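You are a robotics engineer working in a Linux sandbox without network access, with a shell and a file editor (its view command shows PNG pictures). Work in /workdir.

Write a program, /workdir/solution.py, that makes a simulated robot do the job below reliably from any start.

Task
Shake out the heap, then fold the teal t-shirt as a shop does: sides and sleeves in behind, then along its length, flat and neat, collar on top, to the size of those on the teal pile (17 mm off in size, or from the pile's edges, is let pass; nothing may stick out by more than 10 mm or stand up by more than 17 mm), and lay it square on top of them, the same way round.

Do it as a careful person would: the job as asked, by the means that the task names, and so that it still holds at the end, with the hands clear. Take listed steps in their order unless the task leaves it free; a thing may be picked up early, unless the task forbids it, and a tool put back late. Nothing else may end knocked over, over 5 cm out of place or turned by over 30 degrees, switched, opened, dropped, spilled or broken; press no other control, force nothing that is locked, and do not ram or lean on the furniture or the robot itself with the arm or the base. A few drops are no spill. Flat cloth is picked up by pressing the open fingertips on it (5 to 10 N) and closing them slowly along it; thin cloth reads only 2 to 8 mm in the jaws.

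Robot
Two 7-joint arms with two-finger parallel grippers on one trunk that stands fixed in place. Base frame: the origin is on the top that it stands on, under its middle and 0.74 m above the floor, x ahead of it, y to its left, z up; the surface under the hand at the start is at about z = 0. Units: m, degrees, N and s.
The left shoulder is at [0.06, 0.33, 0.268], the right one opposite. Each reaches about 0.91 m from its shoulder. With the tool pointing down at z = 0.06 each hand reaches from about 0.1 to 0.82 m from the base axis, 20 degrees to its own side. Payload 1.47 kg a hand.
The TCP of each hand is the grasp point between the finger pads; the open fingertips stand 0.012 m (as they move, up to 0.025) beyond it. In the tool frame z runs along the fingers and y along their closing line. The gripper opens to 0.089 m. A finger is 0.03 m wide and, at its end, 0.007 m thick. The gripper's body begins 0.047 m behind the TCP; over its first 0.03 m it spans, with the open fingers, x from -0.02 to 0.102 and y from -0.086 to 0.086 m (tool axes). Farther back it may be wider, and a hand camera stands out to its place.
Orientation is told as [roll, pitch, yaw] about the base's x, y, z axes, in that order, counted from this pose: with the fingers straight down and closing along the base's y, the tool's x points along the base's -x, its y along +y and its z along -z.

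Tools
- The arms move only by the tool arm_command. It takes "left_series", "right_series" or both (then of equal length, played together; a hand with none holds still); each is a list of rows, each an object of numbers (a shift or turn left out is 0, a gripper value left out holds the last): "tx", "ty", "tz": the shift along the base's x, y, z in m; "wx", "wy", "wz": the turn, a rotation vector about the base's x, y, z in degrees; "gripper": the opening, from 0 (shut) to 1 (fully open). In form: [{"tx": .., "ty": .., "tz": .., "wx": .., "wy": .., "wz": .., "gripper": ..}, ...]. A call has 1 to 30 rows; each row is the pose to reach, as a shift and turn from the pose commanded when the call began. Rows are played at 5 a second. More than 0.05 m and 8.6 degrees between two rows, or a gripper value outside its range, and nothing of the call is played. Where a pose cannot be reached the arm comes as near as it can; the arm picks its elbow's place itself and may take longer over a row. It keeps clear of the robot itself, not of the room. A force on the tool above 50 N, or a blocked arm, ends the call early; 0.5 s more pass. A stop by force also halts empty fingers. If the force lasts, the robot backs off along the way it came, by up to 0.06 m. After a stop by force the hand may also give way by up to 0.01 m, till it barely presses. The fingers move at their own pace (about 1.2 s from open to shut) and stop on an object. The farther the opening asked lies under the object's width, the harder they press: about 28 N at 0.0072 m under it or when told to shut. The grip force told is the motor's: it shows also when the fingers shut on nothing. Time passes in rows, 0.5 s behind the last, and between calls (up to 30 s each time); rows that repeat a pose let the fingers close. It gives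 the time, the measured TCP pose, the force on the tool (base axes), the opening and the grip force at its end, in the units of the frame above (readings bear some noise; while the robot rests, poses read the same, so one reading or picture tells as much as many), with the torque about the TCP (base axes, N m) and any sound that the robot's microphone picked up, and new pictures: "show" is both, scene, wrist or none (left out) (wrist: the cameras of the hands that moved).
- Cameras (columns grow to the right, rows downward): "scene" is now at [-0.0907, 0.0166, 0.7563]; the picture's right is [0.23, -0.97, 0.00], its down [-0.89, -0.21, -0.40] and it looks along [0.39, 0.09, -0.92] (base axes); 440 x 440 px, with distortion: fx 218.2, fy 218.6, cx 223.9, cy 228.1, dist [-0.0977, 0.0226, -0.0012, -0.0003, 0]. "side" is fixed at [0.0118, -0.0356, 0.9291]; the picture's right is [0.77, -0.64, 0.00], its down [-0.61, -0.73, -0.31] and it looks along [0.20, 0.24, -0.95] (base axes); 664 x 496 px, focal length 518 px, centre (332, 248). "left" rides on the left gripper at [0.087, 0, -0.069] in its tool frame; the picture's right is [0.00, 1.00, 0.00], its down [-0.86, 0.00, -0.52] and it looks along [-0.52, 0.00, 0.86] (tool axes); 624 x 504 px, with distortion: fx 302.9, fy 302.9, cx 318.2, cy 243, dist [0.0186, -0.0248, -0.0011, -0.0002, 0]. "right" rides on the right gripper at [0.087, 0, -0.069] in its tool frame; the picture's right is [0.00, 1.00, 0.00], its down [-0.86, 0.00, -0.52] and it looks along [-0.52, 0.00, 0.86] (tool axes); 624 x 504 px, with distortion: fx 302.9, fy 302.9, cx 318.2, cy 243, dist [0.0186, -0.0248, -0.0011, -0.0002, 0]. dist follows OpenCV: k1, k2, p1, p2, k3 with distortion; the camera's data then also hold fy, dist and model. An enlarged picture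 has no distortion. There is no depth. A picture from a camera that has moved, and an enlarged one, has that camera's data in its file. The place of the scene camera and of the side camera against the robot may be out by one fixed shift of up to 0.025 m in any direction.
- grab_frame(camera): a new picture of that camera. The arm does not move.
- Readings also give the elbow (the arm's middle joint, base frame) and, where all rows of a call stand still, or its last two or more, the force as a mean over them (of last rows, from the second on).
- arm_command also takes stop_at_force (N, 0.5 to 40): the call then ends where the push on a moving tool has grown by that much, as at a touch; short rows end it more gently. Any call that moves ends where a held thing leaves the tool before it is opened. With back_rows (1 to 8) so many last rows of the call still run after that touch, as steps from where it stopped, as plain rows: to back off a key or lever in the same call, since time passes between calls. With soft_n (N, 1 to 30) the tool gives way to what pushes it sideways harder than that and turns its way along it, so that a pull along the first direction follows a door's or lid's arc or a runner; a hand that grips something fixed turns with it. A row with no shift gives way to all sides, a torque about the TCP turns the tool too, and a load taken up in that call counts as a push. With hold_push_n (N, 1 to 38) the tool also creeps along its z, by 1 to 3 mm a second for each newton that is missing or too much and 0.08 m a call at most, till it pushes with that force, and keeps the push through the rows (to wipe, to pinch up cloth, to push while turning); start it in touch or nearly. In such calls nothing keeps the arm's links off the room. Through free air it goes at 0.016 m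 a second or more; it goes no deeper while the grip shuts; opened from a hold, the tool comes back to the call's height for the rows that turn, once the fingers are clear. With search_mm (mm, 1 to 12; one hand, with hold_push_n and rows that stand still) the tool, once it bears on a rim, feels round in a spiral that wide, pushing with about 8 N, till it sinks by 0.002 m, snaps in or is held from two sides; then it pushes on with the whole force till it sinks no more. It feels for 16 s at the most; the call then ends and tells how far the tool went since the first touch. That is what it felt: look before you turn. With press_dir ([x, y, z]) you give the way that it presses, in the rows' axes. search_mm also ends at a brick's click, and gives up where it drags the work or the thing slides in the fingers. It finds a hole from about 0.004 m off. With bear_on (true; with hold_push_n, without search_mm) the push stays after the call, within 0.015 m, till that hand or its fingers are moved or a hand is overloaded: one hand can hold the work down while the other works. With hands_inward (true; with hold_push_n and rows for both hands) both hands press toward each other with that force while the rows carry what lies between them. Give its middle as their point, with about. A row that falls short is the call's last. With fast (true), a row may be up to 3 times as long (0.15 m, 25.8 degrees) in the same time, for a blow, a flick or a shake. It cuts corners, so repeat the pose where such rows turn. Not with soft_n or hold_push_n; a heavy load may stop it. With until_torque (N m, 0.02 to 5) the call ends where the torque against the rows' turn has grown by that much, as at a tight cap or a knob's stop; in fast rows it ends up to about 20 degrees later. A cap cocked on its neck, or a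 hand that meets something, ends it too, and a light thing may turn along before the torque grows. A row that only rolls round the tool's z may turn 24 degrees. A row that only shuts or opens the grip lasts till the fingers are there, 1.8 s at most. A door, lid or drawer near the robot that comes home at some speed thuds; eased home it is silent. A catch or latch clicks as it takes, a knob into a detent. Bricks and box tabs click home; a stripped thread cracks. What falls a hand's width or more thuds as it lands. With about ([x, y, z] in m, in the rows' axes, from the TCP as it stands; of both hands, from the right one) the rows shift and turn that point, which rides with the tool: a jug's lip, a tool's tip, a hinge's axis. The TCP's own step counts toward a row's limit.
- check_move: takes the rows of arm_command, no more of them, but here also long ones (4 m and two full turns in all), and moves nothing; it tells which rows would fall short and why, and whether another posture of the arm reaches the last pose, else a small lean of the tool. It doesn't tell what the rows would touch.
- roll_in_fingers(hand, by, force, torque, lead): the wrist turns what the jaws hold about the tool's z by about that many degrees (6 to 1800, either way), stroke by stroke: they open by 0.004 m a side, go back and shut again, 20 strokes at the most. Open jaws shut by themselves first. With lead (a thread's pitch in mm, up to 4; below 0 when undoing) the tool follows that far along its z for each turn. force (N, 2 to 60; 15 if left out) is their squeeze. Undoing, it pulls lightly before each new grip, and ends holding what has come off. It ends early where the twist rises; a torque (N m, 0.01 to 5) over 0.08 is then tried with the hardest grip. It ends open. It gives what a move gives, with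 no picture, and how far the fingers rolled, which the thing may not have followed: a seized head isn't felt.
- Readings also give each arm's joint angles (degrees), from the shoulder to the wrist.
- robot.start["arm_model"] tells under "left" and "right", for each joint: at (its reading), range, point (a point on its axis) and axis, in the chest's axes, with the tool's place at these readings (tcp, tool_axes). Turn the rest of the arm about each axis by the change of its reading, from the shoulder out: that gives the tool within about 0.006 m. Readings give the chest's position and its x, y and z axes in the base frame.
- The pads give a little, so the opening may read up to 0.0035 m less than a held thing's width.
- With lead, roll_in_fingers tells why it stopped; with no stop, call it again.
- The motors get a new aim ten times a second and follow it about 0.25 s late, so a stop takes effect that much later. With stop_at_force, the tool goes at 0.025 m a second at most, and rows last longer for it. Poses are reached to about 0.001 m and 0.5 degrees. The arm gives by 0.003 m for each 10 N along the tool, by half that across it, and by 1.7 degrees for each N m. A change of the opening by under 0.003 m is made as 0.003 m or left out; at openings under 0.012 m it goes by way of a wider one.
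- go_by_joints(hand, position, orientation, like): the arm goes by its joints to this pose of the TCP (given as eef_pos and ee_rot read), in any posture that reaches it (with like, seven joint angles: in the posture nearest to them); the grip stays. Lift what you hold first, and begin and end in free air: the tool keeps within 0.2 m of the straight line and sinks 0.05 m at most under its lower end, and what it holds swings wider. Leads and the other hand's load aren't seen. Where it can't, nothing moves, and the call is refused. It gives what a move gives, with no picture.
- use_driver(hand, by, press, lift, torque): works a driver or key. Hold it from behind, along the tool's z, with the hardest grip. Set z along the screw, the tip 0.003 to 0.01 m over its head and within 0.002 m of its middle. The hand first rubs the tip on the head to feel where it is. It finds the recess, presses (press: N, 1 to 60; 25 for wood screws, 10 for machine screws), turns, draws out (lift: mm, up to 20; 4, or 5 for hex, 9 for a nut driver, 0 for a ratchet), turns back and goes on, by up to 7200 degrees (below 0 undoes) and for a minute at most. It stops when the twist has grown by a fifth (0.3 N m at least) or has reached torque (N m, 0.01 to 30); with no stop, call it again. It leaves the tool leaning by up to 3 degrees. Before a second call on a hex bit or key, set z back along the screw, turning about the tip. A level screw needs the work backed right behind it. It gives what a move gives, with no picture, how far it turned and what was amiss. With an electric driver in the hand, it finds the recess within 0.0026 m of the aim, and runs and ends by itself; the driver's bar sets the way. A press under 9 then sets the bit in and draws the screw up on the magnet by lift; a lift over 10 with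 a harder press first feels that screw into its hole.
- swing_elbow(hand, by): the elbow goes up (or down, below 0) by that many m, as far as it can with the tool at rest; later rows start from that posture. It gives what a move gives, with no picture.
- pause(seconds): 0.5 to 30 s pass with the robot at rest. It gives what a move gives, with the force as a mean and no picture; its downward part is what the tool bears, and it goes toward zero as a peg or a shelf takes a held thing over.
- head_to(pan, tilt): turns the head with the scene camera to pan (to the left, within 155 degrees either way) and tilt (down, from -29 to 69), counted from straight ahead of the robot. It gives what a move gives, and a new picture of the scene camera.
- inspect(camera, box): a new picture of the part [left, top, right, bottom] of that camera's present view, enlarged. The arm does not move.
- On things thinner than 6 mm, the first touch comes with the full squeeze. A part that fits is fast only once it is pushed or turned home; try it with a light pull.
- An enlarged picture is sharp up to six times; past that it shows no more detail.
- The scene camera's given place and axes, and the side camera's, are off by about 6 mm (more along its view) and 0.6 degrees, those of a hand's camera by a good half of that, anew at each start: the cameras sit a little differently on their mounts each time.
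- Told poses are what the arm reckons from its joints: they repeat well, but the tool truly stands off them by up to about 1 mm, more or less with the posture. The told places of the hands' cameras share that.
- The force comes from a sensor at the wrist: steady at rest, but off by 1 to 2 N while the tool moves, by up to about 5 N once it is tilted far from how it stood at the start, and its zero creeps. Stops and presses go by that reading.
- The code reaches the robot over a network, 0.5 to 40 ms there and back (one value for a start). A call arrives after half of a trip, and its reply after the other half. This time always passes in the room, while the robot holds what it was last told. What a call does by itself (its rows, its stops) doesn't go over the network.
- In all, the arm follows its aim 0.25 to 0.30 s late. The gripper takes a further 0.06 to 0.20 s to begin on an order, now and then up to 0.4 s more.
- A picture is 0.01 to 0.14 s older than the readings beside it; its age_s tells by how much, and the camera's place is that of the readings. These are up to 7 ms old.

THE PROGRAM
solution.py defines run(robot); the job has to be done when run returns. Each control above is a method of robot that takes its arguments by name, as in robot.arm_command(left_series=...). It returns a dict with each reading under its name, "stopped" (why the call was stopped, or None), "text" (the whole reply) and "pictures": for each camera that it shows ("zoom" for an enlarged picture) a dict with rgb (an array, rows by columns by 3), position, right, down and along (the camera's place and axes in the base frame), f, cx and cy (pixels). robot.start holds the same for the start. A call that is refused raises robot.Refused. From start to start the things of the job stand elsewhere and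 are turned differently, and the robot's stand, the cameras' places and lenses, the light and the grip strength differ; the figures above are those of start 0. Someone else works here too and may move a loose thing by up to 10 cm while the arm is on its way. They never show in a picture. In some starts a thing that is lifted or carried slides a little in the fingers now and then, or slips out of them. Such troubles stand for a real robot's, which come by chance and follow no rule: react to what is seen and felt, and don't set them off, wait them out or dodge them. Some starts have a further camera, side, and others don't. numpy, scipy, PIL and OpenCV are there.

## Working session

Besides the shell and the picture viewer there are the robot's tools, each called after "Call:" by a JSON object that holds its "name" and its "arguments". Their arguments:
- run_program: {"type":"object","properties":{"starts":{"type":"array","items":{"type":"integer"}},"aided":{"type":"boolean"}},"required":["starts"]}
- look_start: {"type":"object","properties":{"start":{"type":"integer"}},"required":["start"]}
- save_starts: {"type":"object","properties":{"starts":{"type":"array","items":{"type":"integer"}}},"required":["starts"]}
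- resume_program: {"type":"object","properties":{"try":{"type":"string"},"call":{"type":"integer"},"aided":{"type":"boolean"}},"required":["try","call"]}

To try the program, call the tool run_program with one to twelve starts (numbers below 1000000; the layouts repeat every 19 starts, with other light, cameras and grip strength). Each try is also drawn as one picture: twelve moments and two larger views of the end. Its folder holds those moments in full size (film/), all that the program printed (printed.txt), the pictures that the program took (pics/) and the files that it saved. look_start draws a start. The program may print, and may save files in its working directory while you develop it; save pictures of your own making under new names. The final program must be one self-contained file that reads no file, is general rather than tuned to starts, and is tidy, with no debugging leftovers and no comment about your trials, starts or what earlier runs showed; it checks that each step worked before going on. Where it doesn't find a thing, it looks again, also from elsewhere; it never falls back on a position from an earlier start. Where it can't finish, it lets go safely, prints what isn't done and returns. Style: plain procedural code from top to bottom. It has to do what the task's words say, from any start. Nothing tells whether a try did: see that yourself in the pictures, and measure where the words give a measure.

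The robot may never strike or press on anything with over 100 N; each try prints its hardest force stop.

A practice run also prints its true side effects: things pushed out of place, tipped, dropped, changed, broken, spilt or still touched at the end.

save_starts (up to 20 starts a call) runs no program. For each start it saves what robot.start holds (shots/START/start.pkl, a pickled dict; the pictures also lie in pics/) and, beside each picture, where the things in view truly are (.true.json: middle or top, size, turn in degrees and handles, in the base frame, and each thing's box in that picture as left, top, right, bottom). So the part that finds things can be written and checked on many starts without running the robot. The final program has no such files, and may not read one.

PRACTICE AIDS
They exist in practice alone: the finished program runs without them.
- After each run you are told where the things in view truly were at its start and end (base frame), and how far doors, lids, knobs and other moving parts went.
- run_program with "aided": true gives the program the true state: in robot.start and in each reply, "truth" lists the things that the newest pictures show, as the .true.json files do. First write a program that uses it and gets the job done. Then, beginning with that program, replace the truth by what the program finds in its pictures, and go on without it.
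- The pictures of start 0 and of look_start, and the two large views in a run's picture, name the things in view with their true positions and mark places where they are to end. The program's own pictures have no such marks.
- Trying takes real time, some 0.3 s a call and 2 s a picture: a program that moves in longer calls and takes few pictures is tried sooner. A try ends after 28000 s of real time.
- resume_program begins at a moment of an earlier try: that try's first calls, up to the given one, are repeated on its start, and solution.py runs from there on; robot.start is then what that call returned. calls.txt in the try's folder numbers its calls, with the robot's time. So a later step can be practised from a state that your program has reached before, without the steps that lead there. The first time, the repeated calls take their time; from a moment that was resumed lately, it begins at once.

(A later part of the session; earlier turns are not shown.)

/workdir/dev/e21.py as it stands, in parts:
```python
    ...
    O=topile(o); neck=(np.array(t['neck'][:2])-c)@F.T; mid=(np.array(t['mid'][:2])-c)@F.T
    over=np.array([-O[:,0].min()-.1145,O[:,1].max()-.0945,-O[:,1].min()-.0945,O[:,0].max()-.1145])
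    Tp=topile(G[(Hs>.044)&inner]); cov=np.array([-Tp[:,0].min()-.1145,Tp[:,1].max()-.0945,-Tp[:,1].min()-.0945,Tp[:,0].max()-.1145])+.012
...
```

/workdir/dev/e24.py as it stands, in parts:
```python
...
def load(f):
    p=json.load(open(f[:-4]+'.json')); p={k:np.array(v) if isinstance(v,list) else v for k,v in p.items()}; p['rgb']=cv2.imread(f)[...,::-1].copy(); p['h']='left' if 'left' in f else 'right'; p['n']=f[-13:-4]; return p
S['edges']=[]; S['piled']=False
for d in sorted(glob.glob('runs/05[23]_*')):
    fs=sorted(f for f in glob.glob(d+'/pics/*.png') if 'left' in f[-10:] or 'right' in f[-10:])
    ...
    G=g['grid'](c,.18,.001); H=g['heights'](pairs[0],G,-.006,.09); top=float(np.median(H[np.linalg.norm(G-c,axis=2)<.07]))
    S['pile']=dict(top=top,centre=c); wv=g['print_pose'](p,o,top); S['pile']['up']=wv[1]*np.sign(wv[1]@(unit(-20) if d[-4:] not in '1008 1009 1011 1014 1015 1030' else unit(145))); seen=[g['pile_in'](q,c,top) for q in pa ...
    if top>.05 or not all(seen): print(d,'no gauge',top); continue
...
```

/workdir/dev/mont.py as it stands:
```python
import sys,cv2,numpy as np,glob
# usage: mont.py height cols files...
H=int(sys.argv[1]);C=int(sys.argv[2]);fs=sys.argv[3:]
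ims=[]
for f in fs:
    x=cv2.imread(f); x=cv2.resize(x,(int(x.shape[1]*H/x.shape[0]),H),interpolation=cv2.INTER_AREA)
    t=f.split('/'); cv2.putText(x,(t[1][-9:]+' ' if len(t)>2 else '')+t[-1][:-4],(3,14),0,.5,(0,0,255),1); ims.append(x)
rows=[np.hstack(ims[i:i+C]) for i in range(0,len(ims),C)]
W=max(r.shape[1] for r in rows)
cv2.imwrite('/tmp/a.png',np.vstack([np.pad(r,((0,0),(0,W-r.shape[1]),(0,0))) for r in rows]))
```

```bash
cd /workdir; cat > /tmp/t54.json <<'EOF'
{"run":"054",
"1040":{"mid":[0.124,0.563],"neck":[0.24,0.587],"pile":[0.141,0.559,-82],"C":[[0.187,0.627],[0.223,0.535],[0.152,0.531],[0.151,0.614]]},
"1041":{"mid":[0.112,0.509],"neck":[0.237,0.487],"pile":[0.131,0.505,-101],"C":[[0.19,0.559],[0.173,0.475],[0.153,0.445],[0.12,0.515]]},
"1042":{"mid":[0.091,0.555],"neck":[0.19,0.632],"pile":[0.105,0.562,-54],"C":[[0.134,0.623],[0.173,0.559],[0.131,0.537],[0.076,0.622]]},
"1043":{"mid":[0.187,0.569],"neck":[0.301,0.597],"pile":[0.199,0.56,-81],"C":[[0.272,0.628],[0.265,0.562],[0.203,0.534],[0.201,0.625]]},
"1044":{"mid":[0.116,0.544],"neck":[0.205,0.454],"pile":[0.128,0.535,-128],"C":[[0.22,0.55],[0.154,0.501],[0.1,0.491],[0.155,0.527]]},
"1045":{"mid":[0.11,0.531],"neck":[0.229,0.503],"pile":[0.128,0.528,-96],"C":[[0.185,0.564],[0.179,0.506],[0.156,0.475],[0.131,0.559]]},
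"1046":{"mid":[0.272,-0.014],"neck":[0.166,0.048],"pile":[0.264,-0.012,64],"C":[[0.157,-0.038],[0.227,0.034],[0.293,0.026],[0.277,0.035]]},
"1047":{"mid":[0.233,-0.106],"neck":[0.121,-0.035],"pile":[0.222,-0.096,59],"C":[[0.142,-0.127],[0.209,-0.065],[0.217,-0.051],[0.208,-0.12]]},
"1048":{"mid":[0.079,0.51],"neck":[0.196,0.476],"pile":[0.087,0.502,-101],"C":[[0.175,0.561],[0.157,0.45],[0.088,0.467],[0.103,0.497]]},
"1049":{"mid":[0.285,-0.037],"neck":[0.188,0.036],"pile":[0.273,-0.025,55],"C":[[0.199,-0.01],[0.251,0.037],[0.275,-0.026],[0.241,-0.059]]},
"1050":{"mid":[0.03,0.532],"neck":[0.148,0.49],"pile":[0.048,0.528,-105],"C":[[0.118,0.584],[0.078,0.46],[0.051,0.466],[0.065,0.588]]},
"1051":{"mid":[0.073,0.547],"neck":[0.19,0.512],"pile":[0.094,0.541,-103],"C":[[0.159,0.57],[0.138,0.503],[0.083,0.5],[0.082,0.57]]}}
EOF
python3 dev/e21.py /tmp/t54.json; cp /tmp/a.png /tmp/b.png; python3 - <<'EOF'
import json,numpy as np
T=json.load(open('/tmp/t54.json')); T.pop('run')
for k,t in T.items():
    a=np.radians(t['pile'][2]+90); F=np.array([[np.cos(a),np.sin(a)],[-np.sin(a),np.cos(a)]]); q=1000*(np.array(t['C'])-t['pile'][:2])@F.T
    print(k,np.round(q).astype(int).tolist(),'beyond pile %.0f'%(np.abs(q)-[114.5,94.5]).max())
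EOF
sed -i "s/runs\/05\[23\]_\*/runs\/054_*/; s/1008 1009 1011 1014 1015 1030/1046 1047 1049/" dev/e24.py; python3 dev/e24.py; fs=""; for d in runs/054_*; do fs="$fs $(ls $d/pics/*.png | tail -1)"; done; python3 dev/mont.py 380 4 $fs
```

```text
1040 ncc 0.99 mid [-16.   6.] neck [102.  14.] disc [-16.   3.] turn 7 outline-edge [ 7.  7. -7.  0.] top-edge [  4.   4. -10.  -4.] z med/max [68. 78.]
1041 ncc 0.90 mid [-19.   0.] neck [107.   3.] disc [-15.  -1.] turn 5 outline-edge [14.  4. -2.  0.] top-edge [10. -1. -7. -5.] z med/max [65. 73.]
1042 ncc 0.92 mid [-15.   3.] neck [110.   7.] disc [-8. -1.] turn 3 outline-edge [ 1. -2. -5.  2.] top-edge [-2. -5. -8. -2.] z med/max [65. 75.]
1043 ncc 0.99 mid [-10.  11.] neck [107.  21.] disc [-8.  9.] turn 6 outline-edge [ -3.  10. -14.   4.] top-edge [ -5.   7. -16.   1.] z med/max [69. 76.]
1044 ncc 0.99 mid [-15.  -0.] neck [111. -16.] disc [ -8. -15.] turn 1 outline-edge [ 2.  4. -1. -1.] top-edge [-2. -0. -6. -6.] z med/max [65. 74.]
1045 ncc 0.98 mid [-18.   1.] neck [103. -14.] disc [-11.  -5.] turn -0 outline-edge [10. -2. -4. -5.] top-edge [ 6. -5. -7. -8.] z med/max [65. 73.]
1046 ncc 0.98 mid [-8. -2.] neck [114. -11.] disc [-3. -1.] turn -2 outline-edge [-5.  1. -1.  2.] top-edge [-8. -2. -5. -2.] z med/max [67. 77.]
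1047 ncc 0.98 mid [-15.   3.] neck [118.  -0.] disc [0. 1.] turn 1 outline-edge [ 5.  4. -5.  5.] top-edge [  1.   1. -10.   2.] z med/max [63. 76.]
1048 ncc 0.97 mid [-9.  6.] neck [112.  -5.] disc [-8.  5.] turn 0 outline-edge [  2.  17. -15.   3.] top-edge [ -3.  12. -18.  -2.] z med/max [64. 74.]
1049 ncc 0.99 mid [-17.   3.] neck [105.  -1.] disc [-14.  -0.] turn 2 outline-edge [ 2. -0. -2. -2.] top-edge [-2. -4. -6. -6.] z med/max [64. 74.]
1050 ncc 0.96 mid [-18.  -1.] neck [106. -11.] disc [ -7. -11.] turn 3 outline-edge [10. -1.  8. -3.] top-edge [ 7. -4.  5. -6.] z med/max [64. 73.]
1051 ncc 0.99 mid [-22.   1.] neck [100.  -7.] disc [-15.   1.] turn 1 outline-edge [11.  1. -2. -6.] top-edge [  7.  -3.  -7. -10.] z med/max [65. 74.]
1040 [[55, 61], [78, -35], [7, -29], [18, 53]] beyond pile -34
1041 [[48, 64], [47, -21], [33, -55], [-13, 8]] beyond pile -30
1042 [[59, 32], [53, -42], [6, -36], [12, 66]] beyond pile -29
1043 [[83, 56], [66, -8], [0, -26], [12, 64]] beyond pile -31
1044 [[63, 68], [41, -11], [5, -52], [26, 10]] beyond pile -26
1045 [[53, 42], [53, -17], [33, -50], [0, 31]] beyond pile -45
1046 [[85, 70], [53, -25], [-9, -47], [9, -48]] beyond pile -24
1047 [[53, 68], [27, -20], [27, -36], [0, 28]] beyond pile -27
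1048 [[75, 75], [79, -38], [8, -34], [17, -2]] beyond pile -20
1049 [[69, 30], [54, -38], [-2, 0], [7, 46]] beyond pile -45
1050 [[53, 72], [47, -58], [19, -59], [1, 62]] beyond pile -22
1051 [[57, 43], [51, -27], [-1, -42], [-18, 26]] beyond pile -52
1040 top 38 227x185 |  3  8 -2  0 H46 |  2  2 -1  1 H47 |  4  4 -1  1 H40
1041 top 34 228x186 |  5  4  1  9 H51 |  8  4  2  8 H38
1042 top 34 226x184 |  1  0  0 -0 H50 |  2 -2 -1  3 H40
1043 top 34 227x184 | -4  9 -7 -0 H48 | -4  2 -6  1 H50 |  0  7 -6  3 H41
1044 top 36 226x185 |  1 11  0  0 H43 |  1 -0  1  0 H45 |  3  5  2  2 H38
1045 top 33 228x187 |  5 -2 -1 -2 H51 |  7 -2  1 -0 H40
1046 top 36 227x185 | -4  1  3 -1 H48 | -2  0  3  1 H45 | -3  0  4  1 H42
1047 top 36 227x183 |  6 14 -0  6 H49 |  7  7 -0  7 H49 |  6  8 -2  7 H40 |  6  7 -2  7 H41
1048 top 33 230x188 | -5  5  7  1 H60 | -4  5  7  5 H60 | -1  5  8  5 H46 | -1  4  9  5 H58 | -0  5 -0  6 H41
1049 top 33 230x186 |  2  2  2 -5 H49 |  3  1  1 -0 H41
1050 top 36 227x185 |  7  8  8  1 H46 |  4  2  1  1 H47 | 10  2  4  1 H49 |  3  2  5  2 H45 |  9  2  5  2 H40 |  6  2  7  3 H44 |  7  2  8  1 H37
1051 top 38 227x184 |  6  1  4 -4 H45 |  7 -0  4 -2 H36
```

View /tmp/b.png

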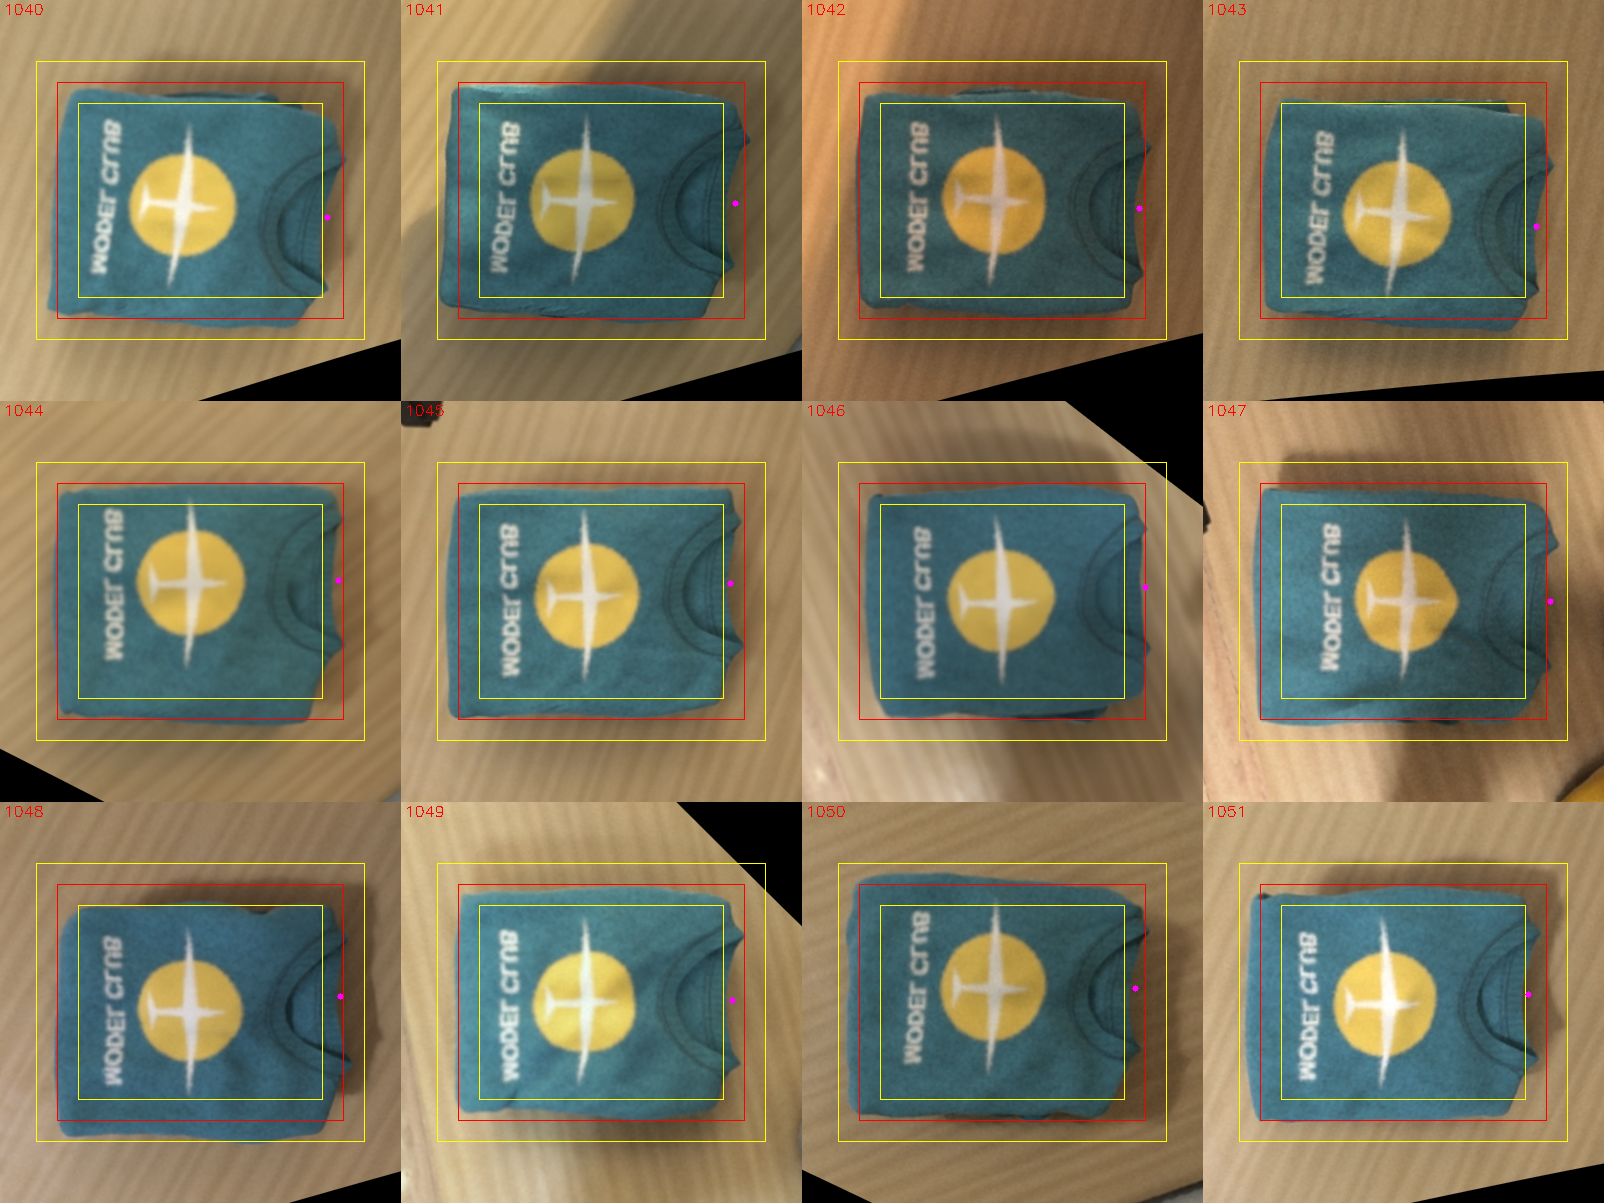

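View /tmp/a.png

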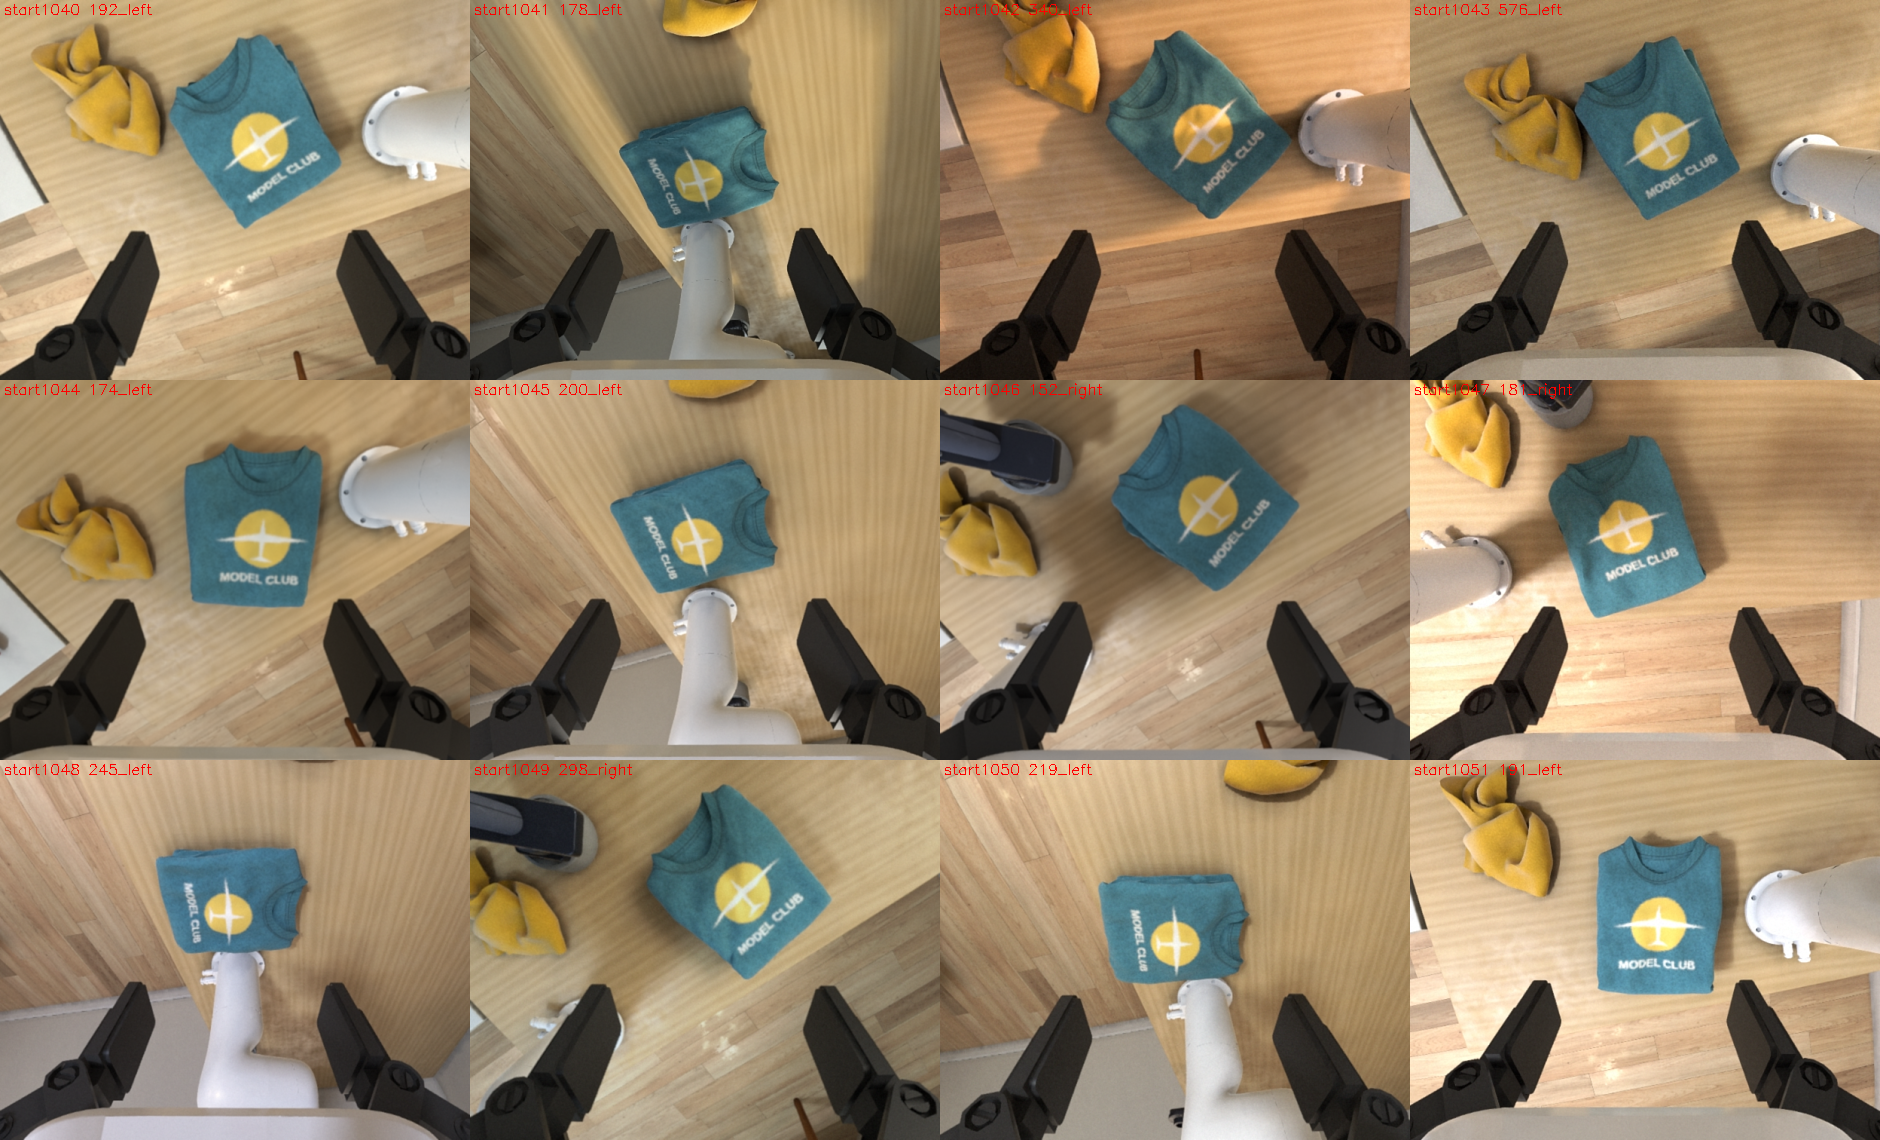

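```bash
cd /workdir; python3 - <<'EOF'
s=open('dev/e21.py').read()
s=s.replace("    over=np.array(","""    ears=np.array([O[np.argmax(O[:,0]-(side*(O[:,1]-neck[1])<0))] for side in (1,-1)]); fix=np.array([0,neck[1]-ears[:,1].mean()]); t0=topile; topile=lambda P:t0(P)+fix; O=topile(o)
    print('  sideways fix %.0f size'%(1000*fix[1]),np.round(1000*np.ptp(O,axis=0)),end=' ')
    over=np.array(""")
open('/tmp/e27.py','w').write(s)
EOF
python3 /tmp/e27.py /tmp/t54.json | sed 's/ncc.*turn/turn/'; cmp solution.py final_054.py && cmp solution.py runs/054_start1040/solution.py && echo "solution.py is the file that was run"; grep -n -i -E "open\(|pickle|truth|dbg|imwrite|\blog\(|trial|start [0-9]|run [0-9]|debug|sleep" solution.py | grep -v "np.log\|check_open(" ; sed -n 1,24p solution.py; grep -c "print(" solution.py
```

```text
  sideways fix -4 size [237. 190.] 1040 turn 7 outline-edge [ 7.  3. -3.  0.] top-edge [ 4.  0. -6. -4.] z med/max [68. 78.]
  sideways fix 0 size [243. 190.] 1041 turn 5 outline-edge [14.  4. -3.  0.] top-edge [10. -0. -7. -5.] z med/max [65. 73.]
  sideways fix 0 size [232. 181.] 1042 turn 3 outline-edge [ 1. -2. -5.  2.] top-edge [-2. -5. -8. -2.] z med/max [65. 75.]
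  sideways fix 1 size [230. 185.] 1043 turn 6 outline-edge [ -3.  11. -15.   4.] top-edge [ -5.   8. -17.   1.] z med/max [69. 76.]
  sideways fix -0 size [230. 192.] 1044 turn 1 outline-edge [ 2.  4. -1. -1.] top-edge [-2. -0. -6. -6.] z med/max [65. 74.]
  sideways fix 1 size [233. 184.] 1045 turn -0 outline-edge [10. -1. -4. -5.] top-edge [ 6. -4. -8. -8.] z med/max [65. 73.]
  sideways fix -1 size [226. 189.] 1046 turn -2 outline-edge [-5.  1. -1.  2.] top-edge [-8. -3. -4. -2.] z med/max [67. 77.]
  sideways fix 1 size [239. 188.] 1047 turn 1 outline-edge [ 5.  5. -6.  5.] top-edge [  1.   1. -11.   2.] z med/max [63. 76.]
  sideways fix -5 size [233. 192.] 1048 turn 0 outline-edge [  2.  13. -10.   3.] top-edge [ -3.   8. -13.  -2.] z med/max [64. 74.]
  sideways fix 2 size [230. 186.] 1049 turn 2 outline-edge [ 2.  2. -4. -2.] top-edge [-2. -2. -8. -6.] z med/max [64. 74.]
  sideways fix -0 size [236. 196.] 1050 turn 3 outline-edge [10. -1.  8. -3.] top-edge [ 7. -4.  5. -6.] z med/max [64. 73.]
  sideways fix -1 size [234. 188.] 1051 turn 1 outline-edge [11. -0. -1. -6.] top-edge [  7.  -4.  -5. -10.] z med/max [65. 74.]
solution.py is the file that was run
"""Shakes out the teal t-shirt, folds it as a shop does and lays it on the teal pile.

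The shirt is held up by its sleeves, shaken and laid face down, then laid out once more by its hem. Its sides are folded
onto its back and its hem toward its collar. Both hands lift it by that fold and lay it on the pile, which turns it face
up. A pile that only one hand reaches is pushed nearer for this, and back afterwards. Each step is checked in the hand
cameras' pictures; where one has gone wrong, the shirt is shaken out anew.
"""
import itertools

import cv2
import numpy as np
from scipy.spatial.transform import Rotation as Rot

HANDS = ('left', 'right')
OTHER = {'left': 'right', 'right': 'left'}
BASE = {'left': np.array([0.06, 0.33]), 'right': np.array([0.06, -0.33])}
SHOULDER_Z = 0.268
DOWN = np.diag([-1.0, 1.0, -1.0])
FULL = 0.089
SHELF_Z, SHELF_DEPTH = 0.70, 0.24       # room left along the wall behind the table for what hangs on it
S = {}       # what is known so far: the last reading, the hands' aims, the table, the shirt and the pile


# ---------------------------------------------------------------- geometry
8
```

View /workdir/runs/054_start1043/film.png

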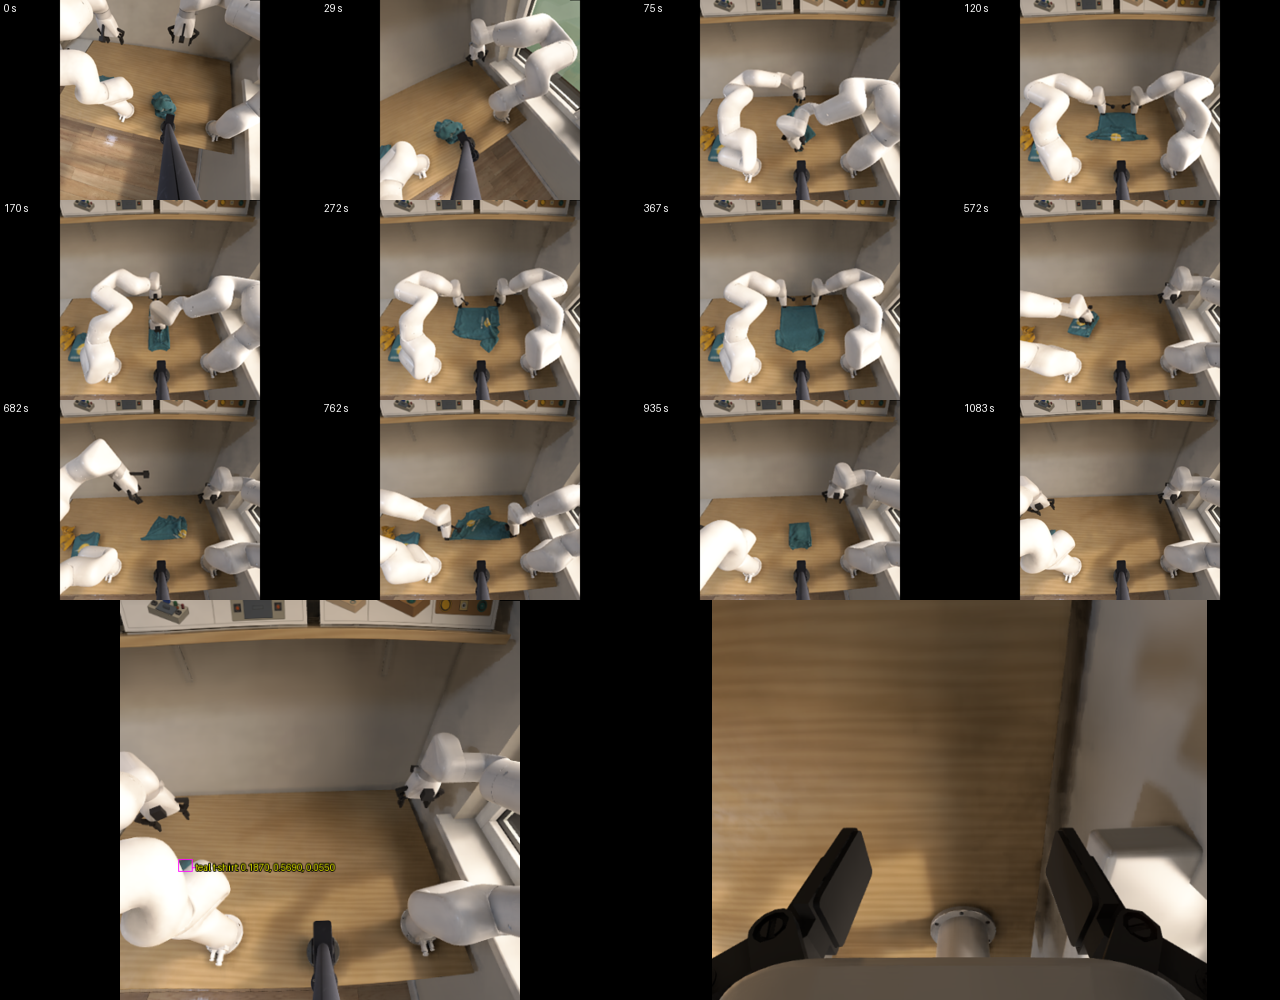

